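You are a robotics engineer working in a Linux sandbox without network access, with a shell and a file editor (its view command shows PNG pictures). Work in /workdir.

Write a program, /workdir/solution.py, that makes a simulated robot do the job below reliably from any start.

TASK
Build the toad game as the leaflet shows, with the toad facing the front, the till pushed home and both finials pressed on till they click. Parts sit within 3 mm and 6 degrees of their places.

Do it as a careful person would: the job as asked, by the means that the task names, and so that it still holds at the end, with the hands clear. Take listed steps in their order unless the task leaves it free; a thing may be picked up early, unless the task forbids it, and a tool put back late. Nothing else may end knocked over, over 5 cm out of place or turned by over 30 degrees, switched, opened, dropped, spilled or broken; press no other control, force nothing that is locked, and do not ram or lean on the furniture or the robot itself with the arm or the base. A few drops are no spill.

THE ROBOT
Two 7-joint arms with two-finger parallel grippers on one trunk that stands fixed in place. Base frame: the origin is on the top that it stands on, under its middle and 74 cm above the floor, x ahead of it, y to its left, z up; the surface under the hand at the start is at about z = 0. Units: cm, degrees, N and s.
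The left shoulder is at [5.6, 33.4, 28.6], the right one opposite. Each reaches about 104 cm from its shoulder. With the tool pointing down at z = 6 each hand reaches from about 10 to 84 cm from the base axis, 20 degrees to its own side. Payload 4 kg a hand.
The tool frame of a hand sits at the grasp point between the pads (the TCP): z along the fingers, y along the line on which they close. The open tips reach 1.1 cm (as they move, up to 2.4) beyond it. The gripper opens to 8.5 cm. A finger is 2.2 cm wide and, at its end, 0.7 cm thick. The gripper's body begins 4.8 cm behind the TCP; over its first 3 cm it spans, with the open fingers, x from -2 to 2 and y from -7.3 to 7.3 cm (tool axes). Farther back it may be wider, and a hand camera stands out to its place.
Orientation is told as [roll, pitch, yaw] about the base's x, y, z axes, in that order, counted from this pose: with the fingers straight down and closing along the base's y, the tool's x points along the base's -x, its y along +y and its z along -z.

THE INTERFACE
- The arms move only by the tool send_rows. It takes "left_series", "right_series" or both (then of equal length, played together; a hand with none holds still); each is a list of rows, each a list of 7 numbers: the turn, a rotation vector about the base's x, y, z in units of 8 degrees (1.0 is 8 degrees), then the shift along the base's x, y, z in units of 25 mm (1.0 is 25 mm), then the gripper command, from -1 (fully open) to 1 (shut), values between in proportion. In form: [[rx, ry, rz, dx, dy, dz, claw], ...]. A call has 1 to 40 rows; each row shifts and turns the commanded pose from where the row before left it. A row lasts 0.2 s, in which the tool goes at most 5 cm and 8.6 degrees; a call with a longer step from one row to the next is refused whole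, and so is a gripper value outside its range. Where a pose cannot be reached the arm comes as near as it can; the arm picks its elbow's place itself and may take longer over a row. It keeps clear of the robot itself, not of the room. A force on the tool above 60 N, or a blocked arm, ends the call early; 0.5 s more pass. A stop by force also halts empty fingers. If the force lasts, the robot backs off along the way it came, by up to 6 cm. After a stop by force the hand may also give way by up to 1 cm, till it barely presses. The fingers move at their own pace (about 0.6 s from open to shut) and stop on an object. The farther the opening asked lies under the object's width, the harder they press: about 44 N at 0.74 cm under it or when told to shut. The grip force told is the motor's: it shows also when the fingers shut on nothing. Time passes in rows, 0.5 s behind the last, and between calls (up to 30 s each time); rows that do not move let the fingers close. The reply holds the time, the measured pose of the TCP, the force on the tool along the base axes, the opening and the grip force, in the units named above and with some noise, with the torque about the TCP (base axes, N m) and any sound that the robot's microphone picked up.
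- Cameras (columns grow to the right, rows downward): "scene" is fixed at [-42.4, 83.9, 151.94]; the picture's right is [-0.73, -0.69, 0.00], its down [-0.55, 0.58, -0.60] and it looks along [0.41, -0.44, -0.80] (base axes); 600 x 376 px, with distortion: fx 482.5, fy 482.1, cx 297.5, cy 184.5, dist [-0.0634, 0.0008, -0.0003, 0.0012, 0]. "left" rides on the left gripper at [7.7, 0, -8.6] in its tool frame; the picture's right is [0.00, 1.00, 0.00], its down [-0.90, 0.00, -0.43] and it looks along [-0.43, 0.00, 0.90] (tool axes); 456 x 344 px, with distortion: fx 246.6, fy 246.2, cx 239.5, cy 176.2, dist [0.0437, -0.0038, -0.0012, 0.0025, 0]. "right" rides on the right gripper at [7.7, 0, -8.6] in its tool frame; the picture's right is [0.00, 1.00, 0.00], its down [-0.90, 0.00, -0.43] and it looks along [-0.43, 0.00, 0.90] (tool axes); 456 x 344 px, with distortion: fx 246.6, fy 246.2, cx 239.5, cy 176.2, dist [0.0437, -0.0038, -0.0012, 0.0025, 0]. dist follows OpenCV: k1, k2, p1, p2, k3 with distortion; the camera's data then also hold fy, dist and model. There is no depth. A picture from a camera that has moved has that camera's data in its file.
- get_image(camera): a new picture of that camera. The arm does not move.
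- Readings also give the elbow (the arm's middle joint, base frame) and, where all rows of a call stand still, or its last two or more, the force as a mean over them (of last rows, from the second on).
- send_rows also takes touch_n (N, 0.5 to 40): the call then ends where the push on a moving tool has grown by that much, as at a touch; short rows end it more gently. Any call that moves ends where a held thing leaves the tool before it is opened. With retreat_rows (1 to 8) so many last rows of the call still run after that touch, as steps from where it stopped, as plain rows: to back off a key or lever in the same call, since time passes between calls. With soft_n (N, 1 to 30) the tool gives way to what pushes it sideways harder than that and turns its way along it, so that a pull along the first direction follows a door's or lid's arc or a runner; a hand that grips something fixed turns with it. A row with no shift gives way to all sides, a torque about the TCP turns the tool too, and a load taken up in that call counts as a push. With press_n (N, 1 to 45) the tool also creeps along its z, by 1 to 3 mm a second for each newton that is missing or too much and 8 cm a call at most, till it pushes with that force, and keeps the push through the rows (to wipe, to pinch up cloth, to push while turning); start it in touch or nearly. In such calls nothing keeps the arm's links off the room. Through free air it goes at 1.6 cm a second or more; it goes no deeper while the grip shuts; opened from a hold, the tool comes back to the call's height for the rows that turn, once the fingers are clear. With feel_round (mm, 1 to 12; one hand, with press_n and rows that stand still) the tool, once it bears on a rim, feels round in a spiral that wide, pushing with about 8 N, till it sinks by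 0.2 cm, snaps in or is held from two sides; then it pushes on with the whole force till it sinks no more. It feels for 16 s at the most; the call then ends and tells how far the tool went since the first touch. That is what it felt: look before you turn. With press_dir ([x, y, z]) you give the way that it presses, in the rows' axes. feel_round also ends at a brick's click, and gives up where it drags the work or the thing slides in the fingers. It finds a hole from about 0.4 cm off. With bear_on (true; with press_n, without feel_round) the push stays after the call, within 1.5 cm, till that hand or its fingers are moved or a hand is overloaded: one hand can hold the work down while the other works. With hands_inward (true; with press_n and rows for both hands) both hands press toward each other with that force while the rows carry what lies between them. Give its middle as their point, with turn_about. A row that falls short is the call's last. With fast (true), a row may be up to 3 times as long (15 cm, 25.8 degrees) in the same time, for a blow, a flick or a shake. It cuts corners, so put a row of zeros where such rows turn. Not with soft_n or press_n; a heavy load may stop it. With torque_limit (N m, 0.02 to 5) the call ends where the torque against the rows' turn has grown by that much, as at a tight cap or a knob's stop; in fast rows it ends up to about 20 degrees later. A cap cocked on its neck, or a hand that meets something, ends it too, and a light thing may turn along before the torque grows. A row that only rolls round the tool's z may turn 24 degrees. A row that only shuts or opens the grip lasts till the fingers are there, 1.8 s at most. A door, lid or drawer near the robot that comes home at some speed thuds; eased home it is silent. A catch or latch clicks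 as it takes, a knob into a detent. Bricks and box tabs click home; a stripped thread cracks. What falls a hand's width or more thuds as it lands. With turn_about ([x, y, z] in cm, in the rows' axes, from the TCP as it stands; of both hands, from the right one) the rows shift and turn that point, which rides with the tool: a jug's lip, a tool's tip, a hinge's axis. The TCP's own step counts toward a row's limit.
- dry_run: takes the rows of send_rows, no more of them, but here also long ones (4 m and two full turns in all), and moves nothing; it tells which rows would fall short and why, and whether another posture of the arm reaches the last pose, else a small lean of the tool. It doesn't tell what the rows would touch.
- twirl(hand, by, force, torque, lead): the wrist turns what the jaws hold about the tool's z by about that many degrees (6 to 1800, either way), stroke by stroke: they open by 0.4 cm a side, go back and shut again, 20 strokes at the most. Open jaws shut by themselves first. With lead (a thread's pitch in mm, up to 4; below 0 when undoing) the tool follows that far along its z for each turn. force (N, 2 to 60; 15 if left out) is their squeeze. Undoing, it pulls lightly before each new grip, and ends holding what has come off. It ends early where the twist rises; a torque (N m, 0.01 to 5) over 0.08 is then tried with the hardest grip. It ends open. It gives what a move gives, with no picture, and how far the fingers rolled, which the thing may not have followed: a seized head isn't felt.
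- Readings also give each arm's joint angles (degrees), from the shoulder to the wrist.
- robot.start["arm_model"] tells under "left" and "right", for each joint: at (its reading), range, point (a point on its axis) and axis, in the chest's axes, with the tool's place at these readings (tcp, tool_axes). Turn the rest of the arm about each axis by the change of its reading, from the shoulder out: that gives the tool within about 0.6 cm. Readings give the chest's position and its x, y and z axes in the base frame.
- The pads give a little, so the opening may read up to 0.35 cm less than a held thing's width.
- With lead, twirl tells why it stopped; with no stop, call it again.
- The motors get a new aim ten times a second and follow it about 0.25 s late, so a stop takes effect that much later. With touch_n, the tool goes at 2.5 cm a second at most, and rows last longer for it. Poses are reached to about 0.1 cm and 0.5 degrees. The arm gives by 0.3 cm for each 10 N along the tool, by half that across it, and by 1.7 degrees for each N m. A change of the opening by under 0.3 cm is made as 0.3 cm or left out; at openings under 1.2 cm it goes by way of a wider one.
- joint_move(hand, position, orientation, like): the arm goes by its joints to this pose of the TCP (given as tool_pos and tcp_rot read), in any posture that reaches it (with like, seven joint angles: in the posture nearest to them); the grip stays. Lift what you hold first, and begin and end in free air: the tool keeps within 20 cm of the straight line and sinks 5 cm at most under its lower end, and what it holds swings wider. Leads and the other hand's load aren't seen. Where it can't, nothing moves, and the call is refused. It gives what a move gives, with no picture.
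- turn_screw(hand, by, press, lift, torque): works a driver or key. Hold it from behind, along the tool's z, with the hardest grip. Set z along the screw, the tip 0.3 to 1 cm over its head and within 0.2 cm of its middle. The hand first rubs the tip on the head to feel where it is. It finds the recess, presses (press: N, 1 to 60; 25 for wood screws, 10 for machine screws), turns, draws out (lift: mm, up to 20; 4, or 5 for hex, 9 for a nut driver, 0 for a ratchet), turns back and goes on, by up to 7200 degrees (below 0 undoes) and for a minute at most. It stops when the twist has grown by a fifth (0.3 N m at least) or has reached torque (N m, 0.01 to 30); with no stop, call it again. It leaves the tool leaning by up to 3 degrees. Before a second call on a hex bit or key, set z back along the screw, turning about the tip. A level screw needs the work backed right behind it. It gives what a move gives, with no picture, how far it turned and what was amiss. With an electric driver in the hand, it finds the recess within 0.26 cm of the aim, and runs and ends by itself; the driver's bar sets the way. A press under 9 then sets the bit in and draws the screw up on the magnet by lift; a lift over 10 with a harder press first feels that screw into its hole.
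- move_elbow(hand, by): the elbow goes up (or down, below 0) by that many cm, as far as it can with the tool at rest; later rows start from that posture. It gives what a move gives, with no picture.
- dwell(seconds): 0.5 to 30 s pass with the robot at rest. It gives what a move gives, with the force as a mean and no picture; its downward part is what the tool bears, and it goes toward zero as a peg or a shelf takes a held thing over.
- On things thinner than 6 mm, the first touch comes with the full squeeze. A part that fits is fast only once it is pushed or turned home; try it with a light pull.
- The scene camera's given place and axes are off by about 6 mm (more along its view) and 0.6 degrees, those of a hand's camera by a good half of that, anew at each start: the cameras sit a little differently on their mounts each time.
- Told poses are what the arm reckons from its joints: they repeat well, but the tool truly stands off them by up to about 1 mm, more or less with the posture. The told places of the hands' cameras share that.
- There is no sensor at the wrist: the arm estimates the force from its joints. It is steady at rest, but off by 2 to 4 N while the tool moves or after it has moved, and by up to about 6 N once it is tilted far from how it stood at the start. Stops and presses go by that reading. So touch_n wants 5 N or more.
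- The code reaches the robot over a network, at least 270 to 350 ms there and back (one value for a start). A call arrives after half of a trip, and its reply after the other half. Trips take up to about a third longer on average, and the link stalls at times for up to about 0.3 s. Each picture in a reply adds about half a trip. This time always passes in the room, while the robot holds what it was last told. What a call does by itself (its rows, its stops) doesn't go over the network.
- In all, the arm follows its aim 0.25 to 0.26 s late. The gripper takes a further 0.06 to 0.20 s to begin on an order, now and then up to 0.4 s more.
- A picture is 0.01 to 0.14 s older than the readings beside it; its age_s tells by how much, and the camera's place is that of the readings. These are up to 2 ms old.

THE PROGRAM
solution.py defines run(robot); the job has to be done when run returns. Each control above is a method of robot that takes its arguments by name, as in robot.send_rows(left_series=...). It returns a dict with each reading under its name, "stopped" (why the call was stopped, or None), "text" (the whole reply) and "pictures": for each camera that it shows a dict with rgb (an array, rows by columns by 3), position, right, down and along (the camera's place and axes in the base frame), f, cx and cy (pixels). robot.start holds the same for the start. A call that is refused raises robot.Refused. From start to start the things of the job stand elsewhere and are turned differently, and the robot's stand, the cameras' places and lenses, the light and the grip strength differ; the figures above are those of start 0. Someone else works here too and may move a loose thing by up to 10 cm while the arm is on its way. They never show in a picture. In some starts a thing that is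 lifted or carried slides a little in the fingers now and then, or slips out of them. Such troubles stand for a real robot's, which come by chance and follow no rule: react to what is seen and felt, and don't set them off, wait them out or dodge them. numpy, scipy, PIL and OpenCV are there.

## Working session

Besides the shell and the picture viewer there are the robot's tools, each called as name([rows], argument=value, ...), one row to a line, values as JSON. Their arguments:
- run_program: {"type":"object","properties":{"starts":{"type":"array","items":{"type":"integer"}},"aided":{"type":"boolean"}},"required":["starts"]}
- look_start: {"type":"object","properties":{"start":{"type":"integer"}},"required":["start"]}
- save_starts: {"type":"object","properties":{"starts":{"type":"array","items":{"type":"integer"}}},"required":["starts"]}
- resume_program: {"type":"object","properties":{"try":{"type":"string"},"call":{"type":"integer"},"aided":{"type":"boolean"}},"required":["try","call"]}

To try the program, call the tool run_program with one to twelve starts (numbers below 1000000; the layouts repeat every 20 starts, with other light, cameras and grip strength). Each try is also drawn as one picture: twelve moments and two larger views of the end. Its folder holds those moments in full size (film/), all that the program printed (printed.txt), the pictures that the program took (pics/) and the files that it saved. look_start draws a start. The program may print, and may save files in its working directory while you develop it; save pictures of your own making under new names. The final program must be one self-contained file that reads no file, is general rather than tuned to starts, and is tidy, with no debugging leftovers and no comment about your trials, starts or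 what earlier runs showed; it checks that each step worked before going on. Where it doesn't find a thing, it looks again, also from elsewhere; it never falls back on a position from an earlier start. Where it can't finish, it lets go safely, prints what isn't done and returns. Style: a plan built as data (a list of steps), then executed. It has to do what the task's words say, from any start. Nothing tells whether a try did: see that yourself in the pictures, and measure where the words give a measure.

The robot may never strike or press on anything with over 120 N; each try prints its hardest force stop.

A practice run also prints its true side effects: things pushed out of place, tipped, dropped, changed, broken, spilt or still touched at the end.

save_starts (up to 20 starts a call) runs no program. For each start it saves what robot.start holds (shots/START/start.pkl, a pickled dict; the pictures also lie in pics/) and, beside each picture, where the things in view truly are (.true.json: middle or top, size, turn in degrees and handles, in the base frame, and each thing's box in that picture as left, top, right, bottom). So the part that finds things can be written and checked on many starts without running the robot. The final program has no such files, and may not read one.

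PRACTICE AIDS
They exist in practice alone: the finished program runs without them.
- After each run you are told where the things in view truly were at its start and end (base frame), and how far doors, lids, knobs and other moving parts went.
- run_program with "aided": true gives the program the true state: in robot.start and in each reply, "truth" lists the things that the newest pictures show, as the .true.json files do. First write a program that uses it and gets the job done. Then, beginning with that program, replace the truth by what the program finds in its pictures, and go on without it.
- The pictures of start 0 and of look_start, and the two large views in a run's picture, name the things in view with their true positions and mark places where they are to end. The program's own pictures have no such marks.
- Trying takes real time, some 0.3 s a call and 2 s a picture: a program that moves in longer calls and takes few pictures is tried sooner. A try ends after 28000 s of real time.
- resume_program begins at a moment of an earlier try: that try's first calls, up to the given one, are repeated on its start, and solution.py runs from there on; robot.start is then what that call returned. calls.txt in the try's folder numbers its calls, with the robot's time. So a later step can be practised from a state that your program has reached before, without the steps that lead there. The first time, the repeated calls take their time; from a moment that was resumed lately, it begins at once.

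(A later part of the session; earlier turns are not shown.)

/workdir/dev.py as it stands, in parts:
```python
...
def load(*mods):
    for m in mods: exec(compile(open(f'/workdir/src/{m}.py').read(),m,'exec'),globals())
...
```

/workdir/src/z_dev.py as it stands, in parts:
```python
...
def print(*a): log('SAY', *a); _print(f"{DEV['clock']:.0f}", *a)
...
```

```bash
cd /workdir; cat src/n_job.py src/z_dev.py
```

```text
# ---------------------------------------------------------------------------
# The job
# ---------------------------------------------------------------------------

AIRSPACE = Shape(1.5, green=[box((-11, 11), (-9, 9), (0, 16.5))])


def overhead(point, height, yaw):
    return shift(np.clip(point[0], 22, 52), point[1], height) @ turn(Z, yaw) @ DOWN


class Askew(Setback):
    """A part lies so in the fingers that it has to be set down and taken anew."""


class Workshop:
    """The two arms and what they know of the table: moving about and looking."""

    def __init__(self, robot):
        self.robot, self.scene = robot, Scene()
        self.arms = self.right, self.left = Arm(robot, "right"), Arm(robot, "left")

    def crossing_height(self, arm, path):
        """The least height at which the hand and its part pass well over everything along a path."""
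        if len(self.scene.furnishing) < len(FURNISHING):
            return CLEAR_HEIGHT - 8
        obstacles = self.scene.bodies(arm.part) + [Body(AIRSPACE, self.scene.cabinet)]
        load = [Body(shape, SAME) for shape in gripper_shapes(round(max(arm.gap, arm.opening), 1))]
        load += [Body(arm.part.shape, inv(arm.grip.tool))] if arm.part else []
        for height in range(8, CLEAR_HEIGHT, 2):
            movers = [Body(shape, raised(tool, height) @ place) for tool in path[::2] + path[-1:] for shape, place in load]
            if min(lowest(*body) for body in movers) > 3 and clearance(movers, obstacles, 2.1) > 2:
                return height
        return CLEAR_HEIGHT

    def transit(self, arm, goal):
        """Takes a hand straight up, across and straight down to a pose."""
        path, posture = arm.swing(goal)
        height = self.crossing_height(arm, path)
        path = [raised(pose, height) for pose in path]
        easy = not arm.twisted()
        if easy:
            rise = between(arm.sent, path[0], 3.5) + path[:1] if path[0][2, 3] > arm.sent[2, 3] + 0.3 else []
            easy = arm.play(rise + path[1:]) and not arm.cramped(posture)
            if arm.stopped:
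                raise Setback(f"the {arm.side} arm met something")
        if not easy:
            if arm.tool[2, 3] < CLEAR_HEIGHT - 2:
                arm.glide(raised(arm.sent, CLEAR_HEIGHT))
            over = raised(goal, CLEAR_HEIGHT)
            inward = unit(arm.chain.points[1] - over[:3, 3]) * (1, 1, 0)
            arm.rearrange(over if arm.chain.postures(over) else shift(12 * inward) @ over, posture)
            arm.go(raised(goal, height))
        if not arm.at(goal):
            arm.go(goal)

    def park(self, arm):
        if not arm.parked:
            poses = [overhead((33, 50 * arm.outward), 36, yaw) for yaw in range(0, 360, 45)]
            self.transit(arm, min(poses, key=lambda pose: arm.strain(pose) + apart(arm.tool, pose)[1] / 90))
            arm.parked = True

    def give_turn(self, arm):
        """Clears the table's airspace for one arm."""
        self.park(self.left if arm is self.right else self.right)
        arm.parked = False

    def view(self, arm, point, height, yaw):
        arm.opening = arm.opening if arm.part else OPEN
        self.transit(arm, overhead(point, height, yaw))
        return arm.look()

    def views_round(self, arm, point, height, yaws):
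        return [self.view(arm, point - 5 * turn(Z, yaw)[:3, 0], height, yaw) for yaw in yaws]

    def looker(self, point):
        """The arm that is to look at a place."""
        near = [arm for arm in self.arms if arm.outward * point[1] > -15]
        arm = min(near, key=lambda arm: (arm.parked, -arm.outward * point[1]))
        self.give_turn(arm)
        return arm

    def survey(self):
        """Finds the furnishing, calibrates each hand's camera on the cabinet and finds the parts."""
        overviews = {self.right: self.view(self.right, (34, -22), 42, 0), self.left: self.view(self.left, (34, 28), 42, 0)}
        views = list(overviews.values())
        if not self.scene.find_furnishing(FURNISHING["cabinet"], views):
            self.find_cabinet()
        for arm, tray in (self.left, "rack"), (self.right, "board"):
            self.give_turn(arm)
            self.calibrate(arm, overviews[arm])
            for name in "board", "rack", "leaflet":
                self.scene.find_furnishing(FURNISHING[name], views)
            if tray in self.scene.furnishing:
                self.explore(self.scene.furnishing[tray].middle, [overviews[arm]])
        self.search()

    def calibrate(self, arm, overview):
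        cabinet = self.scene.furnishing["cabinet"]
        for _ in range(3):
            views = [overview] + [self.view(arm, cabinet.middle + 2 * turn(Z, yaw)[:3, 0], 26, yaw) for yaw in (-90, 180)]
            arm.reconcile(views)
            if calibrate(arm.camera, views, cabinet):
                return
            self.find_cabinet()
            self.give_turn(arm)
            overview = self.view(arm, cabinet.middle, 38, 0)
        raise Setback("the cabinet can't be measured")

    def find_cabinet(self):
        """Looks for the cabinet from higher up, from more and more places."""
        known, views = self.scene.furnishing.get("cabinet"), []
        for point in [known.middle if known else (32, 5), (32, 5), (32, -12), (32, 24)]:
            arm = self.looker(point)
            views += [self.view(arm, point, 38, yaw) for yaw in (-90, 180)]
            if self.scene.find_furnishing(FURNISHING["cabinet"], views):
                self.scene.refine(self.scene.furnishing["cabinet"], views)
                return
        raise Setback("the cabinet can't be found")

    def explore(self, point, earlier=()):
        """Looks at a place from two sides, forgets the parts that are gone from there and adds those not known."""
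        arm, scene = self.looker(point), self.scene
        height = 25 + scene.ground(point) / 2
        views = [self.view(arm, point, height, yaw) for yaw in ((180, 90) if arm is self.left else (180, -30))]
        scene.loose = [part for part in scene.loose if not part.lost and not scene.gone(part, views)]
        known = list(scene.loose)
        views += earlier
        scene.find_parts(views, point, 22)
        for part in scene.loose[len(known):]:
            scene.refine(part, views)

    def search(self, wanted=None):
        """Looks for the parts that aren't where they were: there first, then all over the table."""
        places = [part.middle for part in self.scene.loose if part.lost]
        self.scene.loose = [part for part in self.scene.loose if not part.lost]
        start = places[0] if places else np.zeros(3)
        grid = [np.array((x, y, 0.0)) for x in (24, 44) for y in range(-44, 45, 22)]
        for point in places + sorted(grid, key=lambda point: length(point - start)):
            if self.scene.missing():
                self.explore(point)

    def track_cabinet(self, view):
        cabinet = self.scene.furnishing["cabinet"]
        pose, found = settle(cabinet, [view], (0.3, 0.3, 0, 0, 0, 1.5), self.scene.bodies(cabinet), (7, 3, 1.5))
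        if found.support < 0.35:
            cabinet.lost = True
            raise Setback("the cabinet isn't where it was")
        cabinet.pose = pose

    def track_part(self, arm, view):
        """Measures how a wall or the till lies between the fingers, in which it may have slid or pivoted."""
        part, held, down = arm.part, inv(arm.grip.tool), -view.tool[2, :3]
        pads = (0, 0, fingertip(arm.grip.width) - 0.8)
        blockers = [*view.hand, *self.scene.bodies(part)]

        def fit(start, reaches):
            def moved(values):
                return about(pads, small_motion(values)) @ start

            sighting = Sighting(part.shape, view, lambda values: view.tool @ moved(values), blockers)
            found = measure([sighting], (0.15, 0.03, 0.15, 0.1, 1.5, 0.1), reaches)
            return found.support, moved(found.values)

        def merit(found):
            support, pose = found
            return support - 0.1 * length(apply(pose @ inv(held), pads) - pads) - 0.01 * apart(pose, held)[1]

        starts = [about(pads, shift(slide * down) @ turn(Y, pivot)) @ held
                  for slide in (0, 0.4, 0.8, 1.4, 2, 2.7) for pivot in (0, -4, 4, -9, 9, -15, 15)]
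        support, held = fit(max((fit(start, (5, 2.5)) for start in starts), key=merit)[1], (2.5, 1.5))
        if support < 0.25:
            raise Askew(f"the {part.kind.name} has shifted in the fingers")
        arm.grip, part.pose = arm.grip._replace(tool=inv(held)), view.tool @ held
# ======================= DEV ONLY =======================
import pickle, time, traceback, sys
DEV = dict(n=0, truth=[], clock=0, calls=0, text='')
LOG = open('log.txt', 'w', buffering=1)
class Budget(BaseException): pass
def fmt(v, d=2): return '[' + ' '.join(f'{x:.{d}f}' for x in np.ravel(v)) + ']'
def caller(k=2):
    f = sys._getframe(k); names = []
    while f and len(names) < 2:
        if f.f_code.co_name not in ('play', 'glide', 'go', 'move', 'wrapped', '<listcomp>', '<lambda>', 'dev_play', 'dev_look', 'dev_measure', 'settle', 'fit'): names.append(f.f_code.co_name)
        f = f.f_back
    return '<'.join(names)
def log(*a): _print(f"{DEV['clock']:.0f}#{DEV['calls']}", *a, file=LOG)
_print = print
def print(*a): log('SAY', *a); _print(f"{DEV['clock']:.0f}", *a)
class Spy:
    def __init__(s, r): s.r = r; s.start = r.start; s.Refused = r.Refused; DEV['keys'] = set(r.start); DEV['t0'] = r.start['clock']
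    def __getattr__(s, n):
        def f(**k):
            DEV['calls'] += 1
            if DEV['clock'] - DEV['t0'] > MAX_CLOCK or DEV['n'] > MAX_LOOKS: raise Budget()
            d = getattr(s.r, n)(**k); DEV['clock'] = d.get('clock', DEV['clock']); DEV['reply'] = d; DEV['text'] = d.get('text', '')
            if n == 'get_image': DEV['truth'] = d.get('truth', [])
            if n == 'joint_move': log('JOINT_MOVE', k['hand'], fmt(k['position'], 0), fmt(k['like'], 0))
            return d
        return f
MAX_CLOCK, MAX_LOOKS = 1200, 150
_play, _look, _measure, _run = Arm.play, Arm.look, measure, run
def dev_play(s, poses, **o):
    try: ok = _play(s, poses, **o)
    finally:
        extra = [l[:160] for l in DEV['text'].split('\n') if l.split(':')[0] not in DEV['keys'] and 'joints allow' not in l and 'mean force' not in l and 'changed by as much' not in l and l.strip()]
        log(s.side[0], caller(), len(poses), *[f'{k}={v}' for k, v in o.items() if k != 'touch_n'], fmt(s.tool[:3, 3]), 'e', fmt((poses[-1] - s.tool)[:3, 3]), f'{apart(s.tool, poses[-1])[1]:.1f}', 'F', fmt(s.force, 0), 'g', s.gap,
            *(['q', fmt(s.angles, 0)] if 'transit' in caller() else []), 'TOUCH' if s.stopped and 'changed by' in s.stopped else '', *extra)
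    return ok
def truth_of(s):
    t = [t for t in DEV['truth'] if s.part and s.part.kind.name in t['name'].replace('toad game', '')]
    if not t: return ''
    t = min(t, key=lambda t: length(s.part.middle - t['centre']))
    return f"true-est {fmt(s.tool[:3, :3].T @ (t['centre'] - s.part.middle))} tilt {t['tilt']}/{slope(s.part.pose[:3, 2]):.1f} yaw {t['yaw']}/{heading(s.part.pose[:3, 0]):.1f}"
def dev_look(s):
    v = _look(s); DEV['n'] += 1; v.number = DEV['n']; p = DEV['reply']['pictures'][s.side]; B = DEV['builder']
    pickle.dump(dict(picture=p, reading=s.tool, side=s.side, gap=s.gap, mount=s.camera.mount, error=s.camera.error, cream=s.camera.cream, truth=DEV['truth'], where=caller(), calls=DEV['calls'],
                     things=[(t.kind.name, t.pose) for t in [*B.scene.furnishing.values(), *B.scene.loose]], fitted=[(n, t.kind.name, t.seat) for n, t in B.scene.fitted.items()],
                     held=s.part and (s.part.kind.name, s.grip.tool, s.grip.width)), open(f"v{DEV['n']:03d}.pkl", 'wb'))
    log('LOOK', DEV['n'], s.side[0], caller(), truth_of(s))
    return v
def dev_measure(sightings, *a, **k):
    f = _measure(sightings, *a, **k); DEV['found'] = f; shape = sightings[0].shape
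    name = [n for n, kind in {**FURNISHING, **KINDS}.items() if kind.shape is shape][0]
    if 'track_part' not in caller(): log('   measure', name, caller(), fmt(f.values[:15] if len(f.values) > 6 else f.values[f.doubts > 0]), f'sup {f.support:.2f}')
    return f
Arm.play, Arm.look, measure = dev_play, dev_look, dev_measure
def wrap(cls, name, say):
    old = getattr(cls, name)
    def wrapped(s, *a, **k):
        t = time.process_time(); r = old(s, *a, **k); m = say(s, a, r)
        if m is not None: log('  ', name, m, f'({time.process_time() - t:.1f}s)' if time.process_time() - t > 1 else '')
        return r
    setattr(cls, name, wrapped)
_track = Workshop.track_part
def dev_track(s, arm, *a, **k):
    g = arm.grip.tool; t = time.process_time()
    try: _track(s, arm, *a, **k)
    finally:
        m = arm.part.shape.middle
        log('   held', arm.part.kind.name, 'moved', fmt(apply(inv(arm.grip.tool), m) - apply(inv(g), m)), fmt(rotvec(inv(arm.grip.tool) @ g), 1), f"sup {DEV['found'].support:.2f}", truth_of(arm), f'({time.process_time() - t:.1f}s)')
Workshop.track_part = dev_track
def save_state(s, a, r):
    sc = s.scene
    pickle.dump(dict(arms={m.side: (m.offset, m.camera.mount, m.camera.error, m.camera.cream, m.parked) for m in s.arms},
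                     things=[(t.kind.name, t.pose) for t in [*sc.furnishing.values(), *sc.loose]], fitted=[(n, t.kind.name, t.seat) for n, t in sc.fitted.items()]), open(f"state{DEV['calls']}.pkl", 'wb'))
    return f'======== {a[0].name} {a[0].name in sc.fitted}'
wrap(Builder, 'advance', save_state)
RESUME = None
ONLY = []
if ONLY: PLAN[:] = [s for s in PLAN if s.name in ONLY]
def restore(s):
    d = pickle.load(open(RESUME, 'rb')); sc = s.scene
    for m in s.arms:
        m.offset, m.camera.mount, m.camera.error, m.camera.cream, m.parked = d['arms'][m.side]; m.read(s.robot.start)
    for k, T in d['things']:
        if k in FURNISHING: sc.furnishing[k] = Thing(FURNISHING[k], T)
        else: sc.loose.append(Thing(KINDS[k], T))
    sc.fitted = {n: Fitted(KINDS[k], T, sc.furnishing['cabinet']) for n, k, T in d['fitted']}
if RESUME: Workshop.survey = restore
wrap(Builder, 'short_by', lambda s, a, r: f'{r.mean():.2f} {r.min():.2f} {r.max():.2f}')
wrap(Scene, 'gone', lambda s, a, r: f'{a[0].kind.name} {r} {fmt(s.agreement(*a)[1:3])}' if r or s.agreement(*a).share < .4 and s.agreement(*a).seen > .5 else None)
wrap(Scene, 'find_parts', lambda s, a, r: ' '.join(f'{p.kind.name}{fmt(p.middle, 1)}/{slope(p.pose[:3, 2]):.0f}' for p in s.loose))
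wrap(Scene, 'find_furnishing', lambda s, a, r: f'{a[0].name} {r and fmt(s.furnishing[a[0].name].middle, 1)}')
_regain = Builder.regain
def dev_regain(s):
    for p in s.scene.loose:
        if p.lost and p.middle[2] > 6 and not getattr(p, 'shot', 0):
            p.shot = 1; m = p.middle; log('FALLEN', p.kind.name, fmt(m, 1))
            s.views_round(s.looker(m), m, 28, (-90, 0, 90, 180))
            log('LANDED', [(t['name'], t['centre'], t['tilt'], t['yaw']) for t in DEV['truth'] if p.kind.name in t['name'].replace('toad game', '')])
    _regain(s)
Builder.regain = dev_regain
_init = Workshop.__init__
def dev_init(s, robot): DEV['builder'] = s; _init(s, robot)
Workshop.__init__ = dev_init
def run(robot):
    try: _run(Spy(robot))
    except BaseException: print(traceback.format_exc()[-900:])
    log('END')
```

```bash
cd /workdir; cat src/o_build.py; cat dev.py ed.py build.py lg.sh
```

```text
MOST_TRIES = 12


class Builder(Workshop):
    """Carries out the steps of the plan."""

    def planner(self, part, step, cabinet=None):
        return Planner(self.scene, self.arms, part, step, self.scene.cabinet if cabinet is None else cabinet)

    @property
    def holder(self):
        return next((arm for arm in self.arms if arm.part), None)

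    def undone(self, plan):
        return [step for step in plan if step.name not in self.scene.fitted or not self.scene.fitted[step.name].fast]

    def build(self, plan):
        """Works through the plan. It is done when a last look shows every part in its seat."""
        tries = Counter()
        while True:
            step = next(iter(self.undone(plan)), None)
            name = step.name if step else "last look"
            tries[name] += 1
            if tries[name] > MOST_TRIES:
                return
            try:
                self.regain()
                if step:
                    self.advance(step)
                else:
                    self.review()
                    if not self.undone(plan):
                        return
            except (Setback, self.robot.Refused) as setback:
                print(f"{name}: {setback}")

    def advance(self, step):
        """Brings a step on by one carry, and makes its part fast once it is in."""
        if step.name not in self.scene.fitted:
            try:
                self.deliver(self.holder or self.fetch(step), step)
            except Askew as setback:
                print(f"{step.name}: {setback}")
                self.set_aside(self.holder, step)
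        else:
            part = self.scene.fitted[step.name]
            (self.push_home if step.action == "push home" else self.press_on)(part)
            part.fast = True

    def withdraw(self):
        """Lets go of what is still held and takes the hands clear."""
        if self.holder:
            with suppress(Setback, self.robot.Refused):
                self.set_aside(self.holder, None)
        for arm in self.arms * 2:
            with suppress(Setback, self.robot.Refused):
                self.park(arm)

    def regain(self):
        """Finds again what has been moved or has fallen."""
        if self.scene.furnishing["cabinet"].lost:
            self.find_cabinet()
        if any(part.lost for part in self.scene.loose):
            self.search()

    # Taking and leaving parts

    def fetch(self, step):
        """Picks up a part for a step; gives the arm that holds it."""
        planners = [self.planner(part, step) for part in self.scene.loose if part.kind is step.kind]
        if not planners:
            self.search()
            raise Setback("the part wasn't in sight")
        if not planners[0].can_seat():
            self.make_room(planners[0].part, step)
            raise Setback("the cabinet had to be moved")
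        for carries in 1, 2, 3:
            if carry := cheapest(planner.carry(planner.part.pose, carries) for planner in planners):
                self.pick_up(carry)
                return carry.arm
        raise Setback("the part can't be reached")

    def pick_up(self, carry):
        arm, part, grip = carry.arm, carry.part, carry.grip
        part.pose = carry.source.pose
        self.give_turn(arm)
        arm.opening = OPEN
        self.transit(arm, shift(0, 0, 8) @ part.pose @ grip.tool)
        self.confirm(part, arm.look())
        tool = part.pose @ grip.tool
        tips = lowest(gripper_shapes(round(carry.source.opening, 1))[0], tool)
        above = min(apply(part.pose, part.shape.corners)[:, 2].max() - tips + 0.6, 8)
        arm.set_fingers(carry.source.opening)
        arm.close_in(shift(0, 0, above) @ tool)
        arm.feel(tool, 0.5, TOUCH + 1)
        if arm.at(tool, 0.25):
            arm.set_fingers(SHUT)
        closed = arm.tool
        if arm.fits(grip):
            arm.move(2.5 * Z, 0.7)
            if not arm.fits(grip):
                arm.feel(closed)
        if not arm.fits(grip):
            part.lost = True
            arm.set_fingers(carry.source.opening)
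            arm.move(8 * Z)
            raise Setback(f"the fingers didn't get hold of the {part.kind.name}")
        arm.part, arm.grip = part, grip._replace(tool=grip.tool @ shift(apply(inv(tool), closed[:3, 3]) * (1, 0, 1)))
        arm.move(5 * Z, 1.5)
        if "red" in part.kind.colours:
            self.track_part(arm, arm.look())

    def confirm(self, part, view):
        """Measures a part from close by, and makes sure that it and its neighbours haven't been moved."""
        before = part.pose
        for other in self.scene.loose:
            other.lost = length(other.middle - part.middle) < 16 and self.scene.gone(other, [view])
        support = self.scene.refine(part, [view])
        part.lost |= support < 0.2 or apart(before, part.pose)[0] > 0.6
        if any(other.lost for other in self.scene.loose):
            raise Setback("a part has been moved")

    def deliver(self, arm, step):
        """Takes the part in a hand to its seat, or to where it can be taken anew."""
        part, planner = arm.part, self.planner(arm.part, step)
        target = next(filter(None, (planner.onward(arm, arm.grip, carries) for carries in (1, 2, 3))), None)
        if not target:
            raise Askew(f"the {part.kind.name} can't be brought on as it is held")
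        if not target.seated:
            return self.set_down(arm, target)
        insert = {"set in": self.set_in, "press on": self.set_in, "slide down": self.slide_down, "push home": self.slide_in}
        seat = inv(self.scene.cabinet) @ target.pose
        self.give_turn(arm)
        insert[step.action](arm, step, seat)
        self.release(arm, target.opening)
        self.scene.loose.remove(part)
        self.scene.fitted[step.name] = Fitted(part.kind, seat, self.scene.furnishing["cabinet"],
                                              fast=step.action in ("set in", "slide down"))
        if step.action == "push home":
            arm.move(-2 * self.scene.cabinet[:3, 1], 0.8)
        arm.move(3 * Z, 0.8)
        arm.go(raised(arm.sent, OVER_GAME))
        arm.set_fingers(OPEN)
        self.inspect([arm.look()])

    def review(self):
        """Looks the game over from both sides of its front."""
        cabinet = self.scene.furnishing["cabinet"]
        arm = self.looker(cabinet.middle)
        self.inspect(self.views_round(arm, cabinet.middle, 28, heading(cabinet.pose[:3, 1]) + np.array([-45, 45])))

    def inspect(self, views):
        """Strikes from the fitted parts those that the views don't show in their seats."""
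        for view in views:
            self.track_cabinet(view)
        for name, part in list(self.scene.fitted.items()):
            if self.scene.gone(part, views):
                del self.scene.fitted[name]
                self.scene.loose.append(Thing(part.kind, part.pose))
                self.scene.loose[-1].lost = True

    def release(self, arm, opening):
        arm.part = None
        arm.set_fingers(opening)

    def set_aside(self, arm, step):
        target = self.planner(arm.part, step).staging(arm, arm.grip, 0)
        if not target:
            raise Setback("there is no place to set the part down")
        self.set_down(arm, target)

    def set_down(self, arm, target):
        part, tool = arm.part, target.pose @ arm.grip.tool
        self.give_turn(arm)
        self.transit(arm, shift(0, 0, 2 + part.shape.radius) @ tool)
        arm.feel(shift(0, 0, -0.8) @ tool, 0.5)
        self.release(arm, target.opening)
        part.lost = True
        arm.move(7 * Z, 1.5)

    # Bringing parts into their seats

    def aim(self, arm, seat, offset):
        """The tool's pose that puts the part in its seat, but for an offset in the cabinet's frame."""
        return self.scene.cabinet @ shift(offset) @ seat @ arm.grip.tool

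    def sight(self, arm):
        view = arm.look()
        self.track_cabinet(view)
        if not arm.fits(arm.grip):
            raise Askew(f"the {arm.part.kind.name} has shifted in the fingers")
        if "red" in arm.part.kind.colours:
            self.track_part(arm, view)

    def short_by(self, arm, seat, back=Z):
        """How far each corner of the part in the hand still is from its seat, along a direction of the cabinet."""
        part = inv(self.scene.cabinet) @ arm.tool @ inv(arm.grip.tool)
        return (apply(part, arm.part.shape.corners) - apply(seat, arm.part.shape.corners)) @ back

    def set_in(self, arm, step, seat):
        """Lowers a small part into its socket or onto its pin. A touch on the rim tells how deep it then has to go."""
        gate = step.gates[0][2]
        self.transit(arm, self.aim(arm, seat, max(gate + 2, 18.5 - seat[2, 3]) * Z))
        for side in 1, -1, 1:
            self.sight(arm)
            beside = side * np.array(step.beside)
            arm.go(self.aim(arm, seat, beside + (gate + 1.6) * Z))
            arm.feel(self.aim(arm, seat, beside + (gate - 0.7) * Z))
            slid = self.short_by(arm, seat).mean() - gate
            if -0.4 < slid < 1.4:
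                arm.grip = arm.grip._replace(tool=arm.grip.tool @ shift(slid * arm.tool[2, :3]))
                arm.move(GAP * Z)
                self.sight(arm)
                arm.close_in(self.aim(arm, seat, (gate + GAP) * Z))
                arm.feel(self.aim(arm, seat, -0.4 * Z))
                if self.short_by(arm, seat).mean() > 0.28:
                    arm.press(10, feel_round=2)
                    arm.feel(shift(0, 0, -gate - 1) @ arm.sent)
                if self.short_by(arm, seat).mean() < 0.28:
                    return
            arm.move(2.5 * Z, 1)
        raise Askew(f"the {step.name} won't go in")

    def slide_down(self, arm, step, seat):
        """Threads a wall's ends into their grooves and slides it down to the deck."""
        self.transit(arm, self.aim(arm, seat, step.gates[0] + 3.5 * Z))
        self.sight(arm)
        for gate in step.gates:
            if not any(self.thread(arm, seat, gate, width) for width in (0.12, 0.18, 0.18, 0.25)):
                raise Askew(f"the {step.name} won't enter its grooves")
        for _ in range(4):
            arm.feel(self.aim(arm, seat, -0.8 * Z), 0.5, TOUCH + 2)
            self.sight(arm)
            left = self.short_by(arm, seat).mean()
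            if left < 0.4:
                return
            arm.glide(self.aim(arm, seat, (left + 0.5) * Z), 0.4, touch_n=2 * TOUCH)
        raise Askew(f"the {step.name} sticks in its grooves")

    def thread(self, arm, seat, gate, width):
        """Wriggles a wall's foot down into the mouths of its grooves; backs out if it won't enter."""
        arm.feel(self.aim(arm, seat, gate + 1.1 * Z), 0.5)
        self.sight(arm)
        arm.go(self.aim(arm, seat, gate + 0.4 * Z))
        angles, heights = np.linspace(0, 10 * np.pi, 40), np.linspace(0.3, -0.8, 40)
        wriggles = [shift(width * np.sin(a), width * np.cos(a), 0) @ turn(Z, 3.5 * width * np.sin(1.4 * a)) for a in angles]
        arm.play([self.aim(arm, seat @ wriggle, gate + height * Z) for wriggle, height in zip(wriggles, heights)],
                 touch_n=TOUCH + 3)
        arm.feel(self.aim(arm, seat, gate - 1.6 * Z))
        self.sight(arm)
        depth = gate[2] - self.short_by(arm, seat)
        if depth.min() < 0.8:
            arm.move((depth.max() + 1.1) * Z, 0.7)
        return depth.min() >= 0.8

    def slide_in(self, arm, step, seat):
        """Lines the till up before its opening and slides it nearly home."""
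        for rise in 0, 0, -0.25, 0.25:
            gate = step.gates[0] + rise * Z
            self.transit(arm, self.aim(arm, seat, gate - GAP * Y + 14 * Z))
            self.sight(arm)
            arm.go(self.aim(arm, seat, gate - GAP * Y + 2 * Z))
            self.track_part(arm, arm.look())
            try:
                if self.enter(arm, seat, gate):
                    arm.feel(self.aim(arm, seat, (0, -AJAR, 0.1)), 0.4, TOUCH + 5)
                    self.track_cabinet(arm.look())
                    if self.short_by(arm, seat, -Y).mean() < 2.5:
                        return
            finally:
                if arm.part and self.short_by(arm, seat, -Y).mean() >= 2.5:
                    arm.glide(self.aim(arm, seat, gate - GAP * Y), 0.5)
        raise Askew("the till won't go in")

    def enter(self, arm, seat, gate):
        """Leads one corner of the till into the opening, lays it against the side and swings the other in."""
        cocked = seat @ about((5, 6, 0), turn(Z, 4))
        for pose, offset, guarded in ((cocked, (-0.3, -GAP, 0), True), (cocked, (-0.3, 0.45, 0), True),
                                      (cocked, (0.17, 0.45, 0), False), (seat, (0.15, 0.45, 0), True),
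                                      (seat, (0.03, 1.6, 0), True)):
            goal = self.aim(arm, pose, gate + offset)
            arm.feel(goal, 0.25) if guarded else arm.glide(goal, 0.15)
            if not arm.at(goal, 0.3, 1.5):
                return False
        self.sight(arm)
        return self.short_by(arm, seat, -Y).mean() < -gate[1] - 1

    def bring_fingertips(self, poses, lift):
        """Takes the handier arm's shut fingers to above the easiest of some poses; gives that arm and pose."""
        obstacles = self.scene.bodies()
        arm, pose = min(itertools.product(self.arms, poses), key=lambda pair: (
            pair[0].strain(pair[1]) + 2 * pair[0].parked + apart(pair[0].tool, pair[1])[1] / 90
            - 20 * room([shift(0, 0, 0.3) @ pair[1]], SHUT, obstacles, 0.2)))
        self.give_turn(arm)
        arm.opening = SHUT
        self.transit(arm, shift(0, 0, lift) @ pose)
        return arm, pose

    def press_on(self, finial):
        """Presses on a finial's ball with the shut fingers till it clicks."""
        top = apply(finial.pose, (0, 0, FINIAL.high[2])) + fingertip(SHUT) * Z
        arm, pressing = self.bring_fingertips([shift(top) @ turn(Z, yaw) @ DOWN for yaw in range(0, 360, 30)], 2)
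        arm.set_fingers(SHUT)
        for force in 25, 45:
            arm.feel(shift(0, 0, -0.4) @ pressing)
            heard = arm.press(force, 6)
            arm.go(shift(0, 0, 1) @ pressing, 1)
            if "snap" in heard or "click" in heard:
                return
        raise Setback("the finial didn't click")

    def push_home(self, till):
        """Pushes on the till's knob with the shut fingers, a little past where it is home."""
        inward = till.pose[:3, 1]
        arm, start = self.bring_fingertips([till.pose @ shift(0, -6.3, 0.8 + fingertip(SHUT)) @ turn(Z, yaw) @ DOWN
                                            for yaw in (-90, 90)], 10)
        arm.go(start, 0.5, touch_n=TOUCH + 3)
        arm.glide(shift(2.9 * inward) @ start, 0.25, touch_n=30)
        arm.move(-1.5 * inward, 0.8)
        arm.go(raised(arm.sent, OVER_GAME))

    def make_room(self, till, step):
        """Pushes the cabinet back a little, if something stands in the till's way."""
        scene = self.scene
        for distance in np.arange(1, 4.6, 0.5):
            planner = self.planner(till, step, scene.cabinet @ shift(0, distance, 0))
            if clearance([Body(CABINET, planner.cabinet)], planner.around, 1) > 0.3 and planner.can_seat():
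                break
        else:
            raise Setback("there is no room at the seat")
        pushers = [(arm, scene.cabinet @ shift(0, -10.1, 4.7 + fingertip(OPEN)) @ turn(Z, yaw) @ DOWN)
                   for arm in self.arms for yaw in (-90, 90)]
        arm, tool = min(pushers, key=lambda pusher: pusher[0].strain(pusher[1]) + pusher[0].parked
                        - 10 * room([shift(-0.8 * scene.cabinet[:3, 1]) @ pusher[1]], OPEN, planner.around))
        inward = scene.cabinet[:3, 1]
        self.give_turn(arm)
        arm.opening = OPEN
        self.transit(arm, shift(10 * Z - 0.8 * inward) @ tool)
        self.track_cabinet(arm.look())
        arm.go(shift(-0.8 * inward) @ tool, 0.5, touch_n=TOUCH + 3)
        arm.glide(shift((distance + 0.2) * inward) @ tool, 0.3, touch_n=25)
        arm.move(-0.8 * inward)
        arm.move(10 * Z)
        scene.furnishing["cabinet"].lost = True


def run(robot):
    builder = Builder(robot)
    try:
        builder.survey()
        builder.build(PLAN)
    except (Setback, robot.Refused) as setback:
        print(f"Giving up: {setback}")
    builder.withdraw()
    undone = [step.name for step in builder.undone(PLAN)]
    print("Not done: " + ", ".join(undone) if undone else "The toad game is built.")
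import os,pickle,glob,json,sys,time
def load(*mods):
    for m in mods: exec(compile(open(f'/workdir/src/{m}.py').read(),m,'exec'),globals())
load('a_base','b_shape','c_models','c2_parts','d_view','e_scene','k_kin','l_arm','m_plan')
def pose_of(d,side):
    T=shift(d[side+'_tool_pos']); T[:3,:3]=Rotation.from_euler('xyz',d[side+'_tcp_rot'],degrees=True).as_matrix(); return T@DOWN
CAMS={}
def VW(run,n,cal=None):
    d=pickle.load(open(f'{run}/{n}.pkl','rb')); side,p=list(d['pictures'].items())[0]
    st=int(run.split('start')[-1])
    if (st,side) not in CAMS:
        f=f'{run}/start.pkl' if os.path.exists(f'{run}/start.pkl') else f'/workdir/shots/{st}/start.pkl'
        s0=pickle.load(open(f,'rb')); CAMS[st,side]=Camera(s0['pictures'][side],pose_of(s0,side))
    if cal is not None: CAMS[st,side].error=cal
    v=View(p,CAMS[st,side],d['last'][side+'_finger_gap'] if 'last' in d else 8.5)
    v.rgb=p['rgb']; v.name=n; v.side=side; return v
def contour(shape,pose,v,outer=False):
    e=shape.edges; eye=apply(inv(pose),v.pose[:3,3]); r=unit(eye-e.points)
    a=(r*e.first).sum(1); b=(r*e.second).sum(1); k=np.flatnonzero(a*b<0)
    k=k[shape.entry(eye,e.points[k])[0]>1-.05/length(eye-e.points[k])]
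    return k
def crop(v,bodies,centre,half,size=400,gain=.8):
    uv=v.project(np.array(centre,float)); h=half*246/apply(inv(v.pose),centre)[2]
    z=size/2/h; M=np.array([[z,0,size/2-z*uv[0]],[0,z,size/2-z*uv[1]]])
    im=cv2.warpAffine(v.rgb,M,(size,size),flags=cv2.INTER_CUBIC)[...,::-1]
    im=np.ascontiguousarray((255*np.clip(im/max(1,np.percentile(im,99.8)),0,1)**gain).astype(np.uint8))
    for sh,T in bodies:
        for p in v.project(apply(T,sh.edges.points[contour(sh,T,v)]))@M[:,:2].T+M[:,2]:
            cv2.circle(im,tuple(np.int32(p*8)),9,(255,40,0),-1,cv2.LINE_AA,3)
    cv2.putText(im,getattr(v,'name',''),(3,12),0,.45,(0,255,255),1); return im
def sheet(ims,out,cols=4):
    ims=list(ims)
    while len(ims)%cols: ims.append(ims[0]*0)
    cv2.imwrite(out,np.vstack([np.hstack(ims[i:i+cols]) for i in range(0,len(ims),cols)]))
SH={'toad game cabinet':CABINET,'back wall':BACK_WALL,'side wall':SIDE_WALL,'brass toad':TOAD,'brass mill':MILL,'brass bridge':BRIDGE,'score till':TILL,'brass finial':FINIAL,'toad game leaflet':LEAFLET,'brass parts board':BOARD}
def truth_bodies(things):
    out=[]
    for t in things:
        n=t['name']; sh=SH.get(n,RACK); R=turn(Z,t['yaw']+(90 if 'rack' in n else 0))
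        if 'finial' in n and t['tilt']>30: R=None
        if R is None: out.append((n,None,shift(t['centre']))); continue
        out.append((n,sh,shift(t['centre'])@R@shift(-sh.middle)))
    return out
def layout(s):
    th=[]
    for f in sorted(glob.glob(f'/workdir/shots/{s%20}/pics/*.true.json')):
        for t in json.load(open(f))['things']:
            if not any(u['name']==t['name'] and u['centre']==t['centre'] for u in th): th.append(t)
    return th
COL=dict(table=(40,60,110),wood=(120,170,220),brass=(0,255,255),cream=(220,255,220),green=(0,170,0),red=(60,0,255),paper=(255,200,200))
def classes(v):
    return np.uint8(np.clip(sum(v.chance[c][...,None]*np.array(k) for c,k in COL.items())*(.5+.5*v.open[...,None]),0,255))
class Fake:
    def __init__(s,st): s.start=pickle.load(open(f'/workdir/shots/{st}/start.pkl','rb'))
def true_scene(s):
    sc=Scene()
    for t in layout(s):
        n=t['name']; R=turn(Z,t['yaw']+(90 if 'rack' in n else 0))
        k=[k for k in [*FURNISHING.values(),*KINDS.values()] if k.name in n.replace('toad game','').replace('wall board','')][0]
        if 'finial' in n and t['tilt']>30: R=turn(Z,t['yaw']+90)@turn(X,t['tilt'])
        T=shift(t['centre'])@R@shift(-k.shape.middle)
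        if 'finial' in n and t['tilt']>30: T=shift(0,0,(0.8 if t['centre'][2]>1.6 else 0)-lowest(k.shape,T))@T
        if k.name in FURNISHING: sc.furnishing[k.name]=Thing(k,T)
        else: sc.loose.append(Thing(k,T))
    return sc

ALLK={**FURNISHING,**KINDS}
def PV(run,n):
    d=pickle.load(open(f'/workdir/runs/{run}/v{n:03d}.pkl','rb'))
    c=Camera.__new__(Camera); c.mount,c.error,c.cream=d['mount'],d['error'],d['cream']
    v=View(d['picture'],c,d['gap'],d.get('reading')); v.rgb=d['picture']['rgb']; v.name=str(n); v.d=d
    sc=Scene()
    for k,T in d['things']:
        if k in FURNISHING: sc.furnishing[k]=Thing(ALLK[k],T)
        else: sc.loose.append(Thing(ALLK[k],T))
    sc.fitted={(f[0] if len(f)>2 else i):Fitted(ALLK[f[-2]],f[-1],sc.furnishing['cabinet']) for i,f in enumerate(d['fitted'])}
    v.scene=sc; return v
def full(v,bodies=None,z=1.5,gain=.8):
    im=cv2.resize(v.rgb,None,fx=z,fy=z,interpolation=cv2.INTER_CUBIC)[...,::-1]
    im=np.ascontiguousarray((255*np.clip(im/max(1,np.percentile(im,99.8)),0,1)**gain).astype(np.uint8))
    for sh,T in (v.scene.bodies() if bodies is None else bodies):
        P=apply(T,sh.edges.points[contour(sh,T,v)]); P=P[(P-v.eye)@v.pose[:3,2]>1]
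        for p in (v.project(P)+.5)*z-.5:
            cv2.circle(im,tuple(np.int32(p*8)),9,(255,40,0),-1,cv2.LINE_AA,3)
    cv2.putText(im,v.name,(3,14),0,.55,(0,255,255),1); return im
def edit(p,*pairs):
    p='/workdir/src/'+p+'.py'; s=open(p).read()
    for a,b in pairs:
        if isinstance(a,tuple):
            i=s.index(a[0]); j=s.index(a[1],i) if a[1] else len(s); s=s[:i]+b+s[j:]
        else:
            assert s.count(a)==1,(p,a,s.count(a)); s=s.replace(a,b)
    open(p,'w').write(s)
import sys,glob,os
files=sorted(glob.glob('/workdir/src/*.py'))
if 'final' in sys.argv: files=[f for f in files if 'z_dev' not in f]
files.sort(key=lambda f:os.path.basename(f).replace('c2_','c_z'))
text='\n\n\n'.join(open(f).read().strip('\n') for f in files)+'\n'
compile(text,'solution.py','exec'); open('/workdir/solution.py','w').write(text); print(len(text.split('\n')),'lines')
#!/bin/bash
# lg.sh run from to
awk -F'#' -v a=$2 -v b=$3 '$1>=a && $1<=b' /workdir/runs/$1/log.txt | sed 's/ q \[[^]]*\]//' | cut -c1-${4:-170}
```

```bash
cd /workdir; cat t33.py t34.py t30.py t31.py t32.py; ls runs | tail -40; python - <<'E'
import pickle
d=pickle.load(open('/workdir/runs/014_start21/v040.pkl','rb'))
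print(d['where']); 
for t in d['truth']: print(t)
E
```

```text
from dev import *
rng=np.random.default_rng(0)
def rays(v,px):
    K=np.array([[v.focal[0],0,v.centre[0]],[0,v.focal[1],v.centre[1]],[0,0,1]])
    n=cv2.undistortPoints(px.reshape(-1,1,2).astype(np.float64),K,v.dist).reshape(-1,2)
    return v.eye+np.c_[n,np.ones(len(n))]@v.pose[:3,:3].T*10
def labels(v,px,bodies):
    t=rays(v,px); hits=[sh.entry(apply(inv(T),v.eye),apply(inv(T),t)) for sh,T in bodies]
    s,m=(np.array(c) for c in zip(*hits)); k=s.argmin(0); lab=m[k,np.arange(len(px))].astype('U8'); s=s.min(0)
    P=v.eye+(t-v.eye)*np.where(np.isfinite(s),s,0)[:,None]
    G=v.eye+(t-v.eye)*(v.eye[2]/np.maximum(v.eye[2]-t[:,2],1e-3))[:,None]
    by=v.scene.furnishing['board'].middle[1]
    lab[~np.isfinite(s)]='?'; lab[~np.isfinite(s)&(G[:,0]>12)&(G[:,0]<62)&(G[:,1]>by-28)&(G[:,1]<by+75)]='table'
    c=apply(inv(v.scene.cabinet),P); deck=(lab=='cream')&(c[:,2]>6.9)
    lab[(lab=='cream')&~deck]='creamside'
    for x,y in HOLES:
        r=np.hypot(c[:,0]-x,c[:,1]-y); lab[deck&(r<1.2)]='?'; lab[deck&(r<.5)]='dark'
    for x,y,w,d in RECESSES: lab[deck&(abs(c[:,0]-x)<w+.1)&(abs(c[:,1]-y)<d+.1)]='?'
    for i,(sh,T) in enumerate(bodies):
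        if sh is BACK_WALL:
            q=apply(inv(T),P); lab[(k==i)&(lab=='red')&(abs(q[:,0])<6)&(abs(q[:,1])>.39)]='?'
    return lab
rows=[]
for run in sorted(glob.glob('runs/014_*')+glob.glob('runs/012_*')):
    run=run[5:]; fs=sorted(glob.glob(f'runs/{run}/v*.pkl'))
    for n in range(11,len(fs)+1,2):
        v=PV(run,n); sc=v.scene
        if len(sc.furnishing)<3 or 'board' not in sc.furnishing or len(sc.loose)+len(sc.fitted)<10: continue
        tr=np.array([t['centre'] for t in v.d['truth']])
        if not len(tr): continue
        walls=sum('wall' in p.kind.name for p in sc.fitted.values())
        bodies=sc.bodies()+v.hand+[Body(STAND,SAME)]
        px=rng.uniform((4,4),(451,339),(2500,2))
        extra=[v.project(p.middle+rng.normal(0,1.2,(150,3))) for p in [*sc.loose,*sc.fitted.values()]]
        px=np.vstack([px,*extra]); px=np.rint(px[np.all((px>4)&(px<(451,339)),1)])
        L=[labels(v,px+d,bodies) for d in ((0,0),(2.5,0),(-2.5,0),(0,2.5),(0,-2.5))]
        ok=np.all([l==L[0] for l in L],0)&(L[0]!='?'); c,r=px[ok].astype(int).T
        rows.append((run,n,walls,L[0][ok],v.tones[r,c]-v.camera.cream,v.light[r,c],np.median(v.light[...,1])))
pickle.dump(rows,open('tmp/pix.pkl','wb')); print(len(rows))
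from dev import *
rows=pickle.load(open('tmp/pix.pkl','rb'))
def panel(name,sel):
    T=np.vstack([r[4][r[3]==name] for r in rows if sel(r)]); S=100
    H=np.histogram2d(-T[:,1],T[:,0],bins=(165,160),range=((-1.0,2.3),(-1.6,2.4)) if 0 else ((-.9,2.4),(-.6,2.6)) if name!='green' else ((-.9,2.4),(-2.6,.6)))[0]
    im=cv2.applyColorMap(np.uint8(255*np.log1p(H/H.max()*300)/np.log1p(300)),cv2.COLORMAP_INFERNO); im=cv2.resize(im,None,fx=2,fy=2,interpolation=0)
    x0=-2.6 if name=='green' else -.6
    f=lambda p:(int((p[0]-x0)*S),int((.9-p[1])*S))
    for k in np.arange(-2.5,2.6,.5): cv2.line(im,f((k,-3)),f((k,3)),(60,60,60) if k else (130,130,130)); cv2.line(im,f((-3,k)),f((3,k)),(60,60,60) if k else (130,130,130))
    for line,w in MATERIALS.values():
        for a,b in zip(line,line[1:]): cv2.line(im,f(a),f(b),(255,200,0),1)
    cv2.putText(im,f'{name} {len(T)}',(3,14),0,.5,(255,255,255),1); return im
A=lambda r:r[2]==0; B=lambda r:r[2]==3; al=lambda r:True
sheet([panel('cream',A),panel('cream',B),panel('brass',A),panel('brass',B),panel('red',al),panel('table',al),panel('tray',al),panel('wood',al),panel('green',A),panel('green',B),panel('black',al),panel('paper',al)],'tmp/a.png',4)
from dev import *
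L=eval(sys.argv[1]); ov=len(sys.argv)<3
ims=[]
for r,n in L:
    v=PV(r if isinstance(r,str) else f'014_start{r}',n); v.name=f'{r}:{n}'; ims.append(full(v,None if ov else [],z=1.4))
sheet(ims,'tmp/a.png',2)
from dev import *
def true_wall(v):
    d=v.d; name,tool,w=d['held']; sh=KINDS[name].shape; est=v.tool@inv(tool)
    t=min([t for t in d['truth'] if name in t['name']],key=lambda t:length(apply(est,sh.middle)-t['centre']))
    return sh,est,t
if __name__=='__main__':
  ims=[]
  for r,n in eval(sys.argv[1]):
    v=PV(f'014_start{r}',n); sh,est,t=true_wall(v); z=3
    im=cv2.resize(v.rgb[:, 205:275],None,fx=z,fy=z,interpolation=cv2.INTER_CUBIC)[...,::-1].copy()
    tr=trace(sh,est,v,[*v.hand],3)
    if len(sys.argv)>2:
      for p,q,w in zip(v.project(apply(est,tr.points)),tr.pixels,tr.weights):
        cv2.circle(im,tuple(np.int32(((p-(205,0)+.5)*z-.5)*8)),9,(255,40,0),-1,cv2.LINE_AA,3)
        if w>.2: cv2.circle(im,tuple(np.int32(((q-(205,0)+.5)*z-.5)*8)),9,(0,255,0),-1,cv2.LINE_AA,3)
    cv2.putText(im,f'{r}:{n}',(3,14),0,.55,(0,255,255),1); ims.append(im[120:])
  sheet(ims,'tmp/a.png',7)
from dev import *
for run in sorted(glob.glob('runs/014_*')+glob.glob('runs/012_*')):
    first=None; out=''
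    for f in sorted(glob.glob(run+'/v*.pkl')):
        d=pickle.load(open(f,'rb'))
        if not d['held']:
            first=None; continue
        name,tool,w=d['held']; sh=KINDS[name].shape
        if first is None: first=tool; out+=f"\n  {name[:6]}{f[-7:-4]}:"
        T=camera_pose(d['picture'])@inv(d['mount']); est=T@inv(first)
        ts=[t for t in d['truth'] if name in t['name'].replace('toad game','')]
        if not ts: continue
        t=min(ts,key=lambda t:length(apply(est,sh.middle)-t['centre']))
        e=T[:3,:3].T@(t['centre']-apply(est,sh.middle))
        out+=f" {e[2]:.1f}/{t['tilt']}"
    keep=[l for l in out.split('\n') if any(abs(float(x.split('/')[0]))>.29 or 1<int(x.split('/')[1])<40 for x in l.split(':')[-1].split())]
    print(run[5:],out.count('\n'),'carries'); print('\n'.join(keep))
002_start0
003_start0
004_start0
005_start0
006_start12
006_start13
006_start6
006_start9
007_start1
007_start3
008_start3
009_start3
010_start0
010_start1
010_start2
010_start4
011_start0
011_start1
012_start0
012_start1
012_start4
013_start0
013_start17
013_start4
013_start6
014_start21
014_start22
014_start23
014_start26
014_start27
014_start29
014_start30
014_start32
014_start34
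014_start36
014_start38
014_start39
sight<thread
{'name': 'toad game cabinet', 'centre': [37.2, 11.1, 7.9], 'size': [22.0, 18.0, 15.8], 'yaw': 3.0, 'tilt': 0, 'foot_top_z': [0.0, 15.8]}
{'name': 'back wall', 'centre': [36.7, 19.1, 11.2], 'size': [18.8, 0.8, 8.3], 'yaw': 3.0, 'tilt': 0, 'foot_top_z': [7.0, 15.3]}
{'name': 'side wall', 'centre': [34.0, 34.0, 4.6], 'size': [14.8, 0.8, 7.6], 'yaw': 0.0, 'tilt': 0, 'foot_top_z': [0.8, 8.4]}
{'name': 'side wall', 'centre': [27.3, 10.6, 12.3], 'size': [14.8, 0.8, 7.6], 'yaw': 94.0, 'tilt': 0, 'foot_top_z': [8.5, 16.1]}
{'name': 'brass toad', 'centre': [37.0, 13.6, 9.1], 'size': [3.6, 4.3, 5.4], 'yaw': 3.0, 'tilt': 0, 'foot_top_z': [6.4, 11.8]}
{'name': 'brass mill', 'centre': [37.4, 6.5, 8.8], 'size': [5.4, 2.9, 2.9], 'yaw': 4.0, 'tilt': 45, 'foot_top_z': [6.7, 10.9]}
{'name': 'brass bridge', 'centre': [31.5, 6.6, 8.3], 'size': [4.2, 1.4, 3.8], 'yaw': -176.0, 'tilt': 0, 'foot_top_z': [6.4, 10.2]}
{'name': 'brass bridge', 'centre': [43.4, 7.4, 8.3], 'size': [4.2, 1.4, 3.8], 'yaw': -177.0, 'tilt': 0, 'foot_top_z': [6.4, 10.2]}
{'name': 'score till', 'centre': [29.0, -17.5, 2.3], 'size': [11.2, 8.6, 3.0], 'yaw': -86.0, 'tilt': 0, 'foot_top_z': [0.8, 3.8]}
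{'name': 'brass finial', 'centre': [44.1, -18.9, 2.4], 'size': [2.4, 2.4, 3.2], 'yaw': -86.0, 'tilt': 0, 'foot_top_z': [0.8, 4.0]}
{'name': 'brass finial', 'centre': [44.4, -23.4, 2.4], 'size': [2.4, 2.4, 3.2], 'yaw': -86.0, 'tilt': 0, 'foot_top_z': [0.8, 4.0]}
{'name': 'wall board rack', 'centre': [34.0, 34.0, 1.1], 'size': [17.0, 22.0, 2.2], 'yaw': -90.0, 'tilt': 0, 'foot_top_z': [0.0, 2.2]}
{'name': 'brass parts board', 'centre': [35.5, -17.0, 1.0], 'size': [20.0, 23.0, 2.0], 'yaw': -86.0, 'tilt': 0, 'foot_top_z': [0.0, 2.0]}
```

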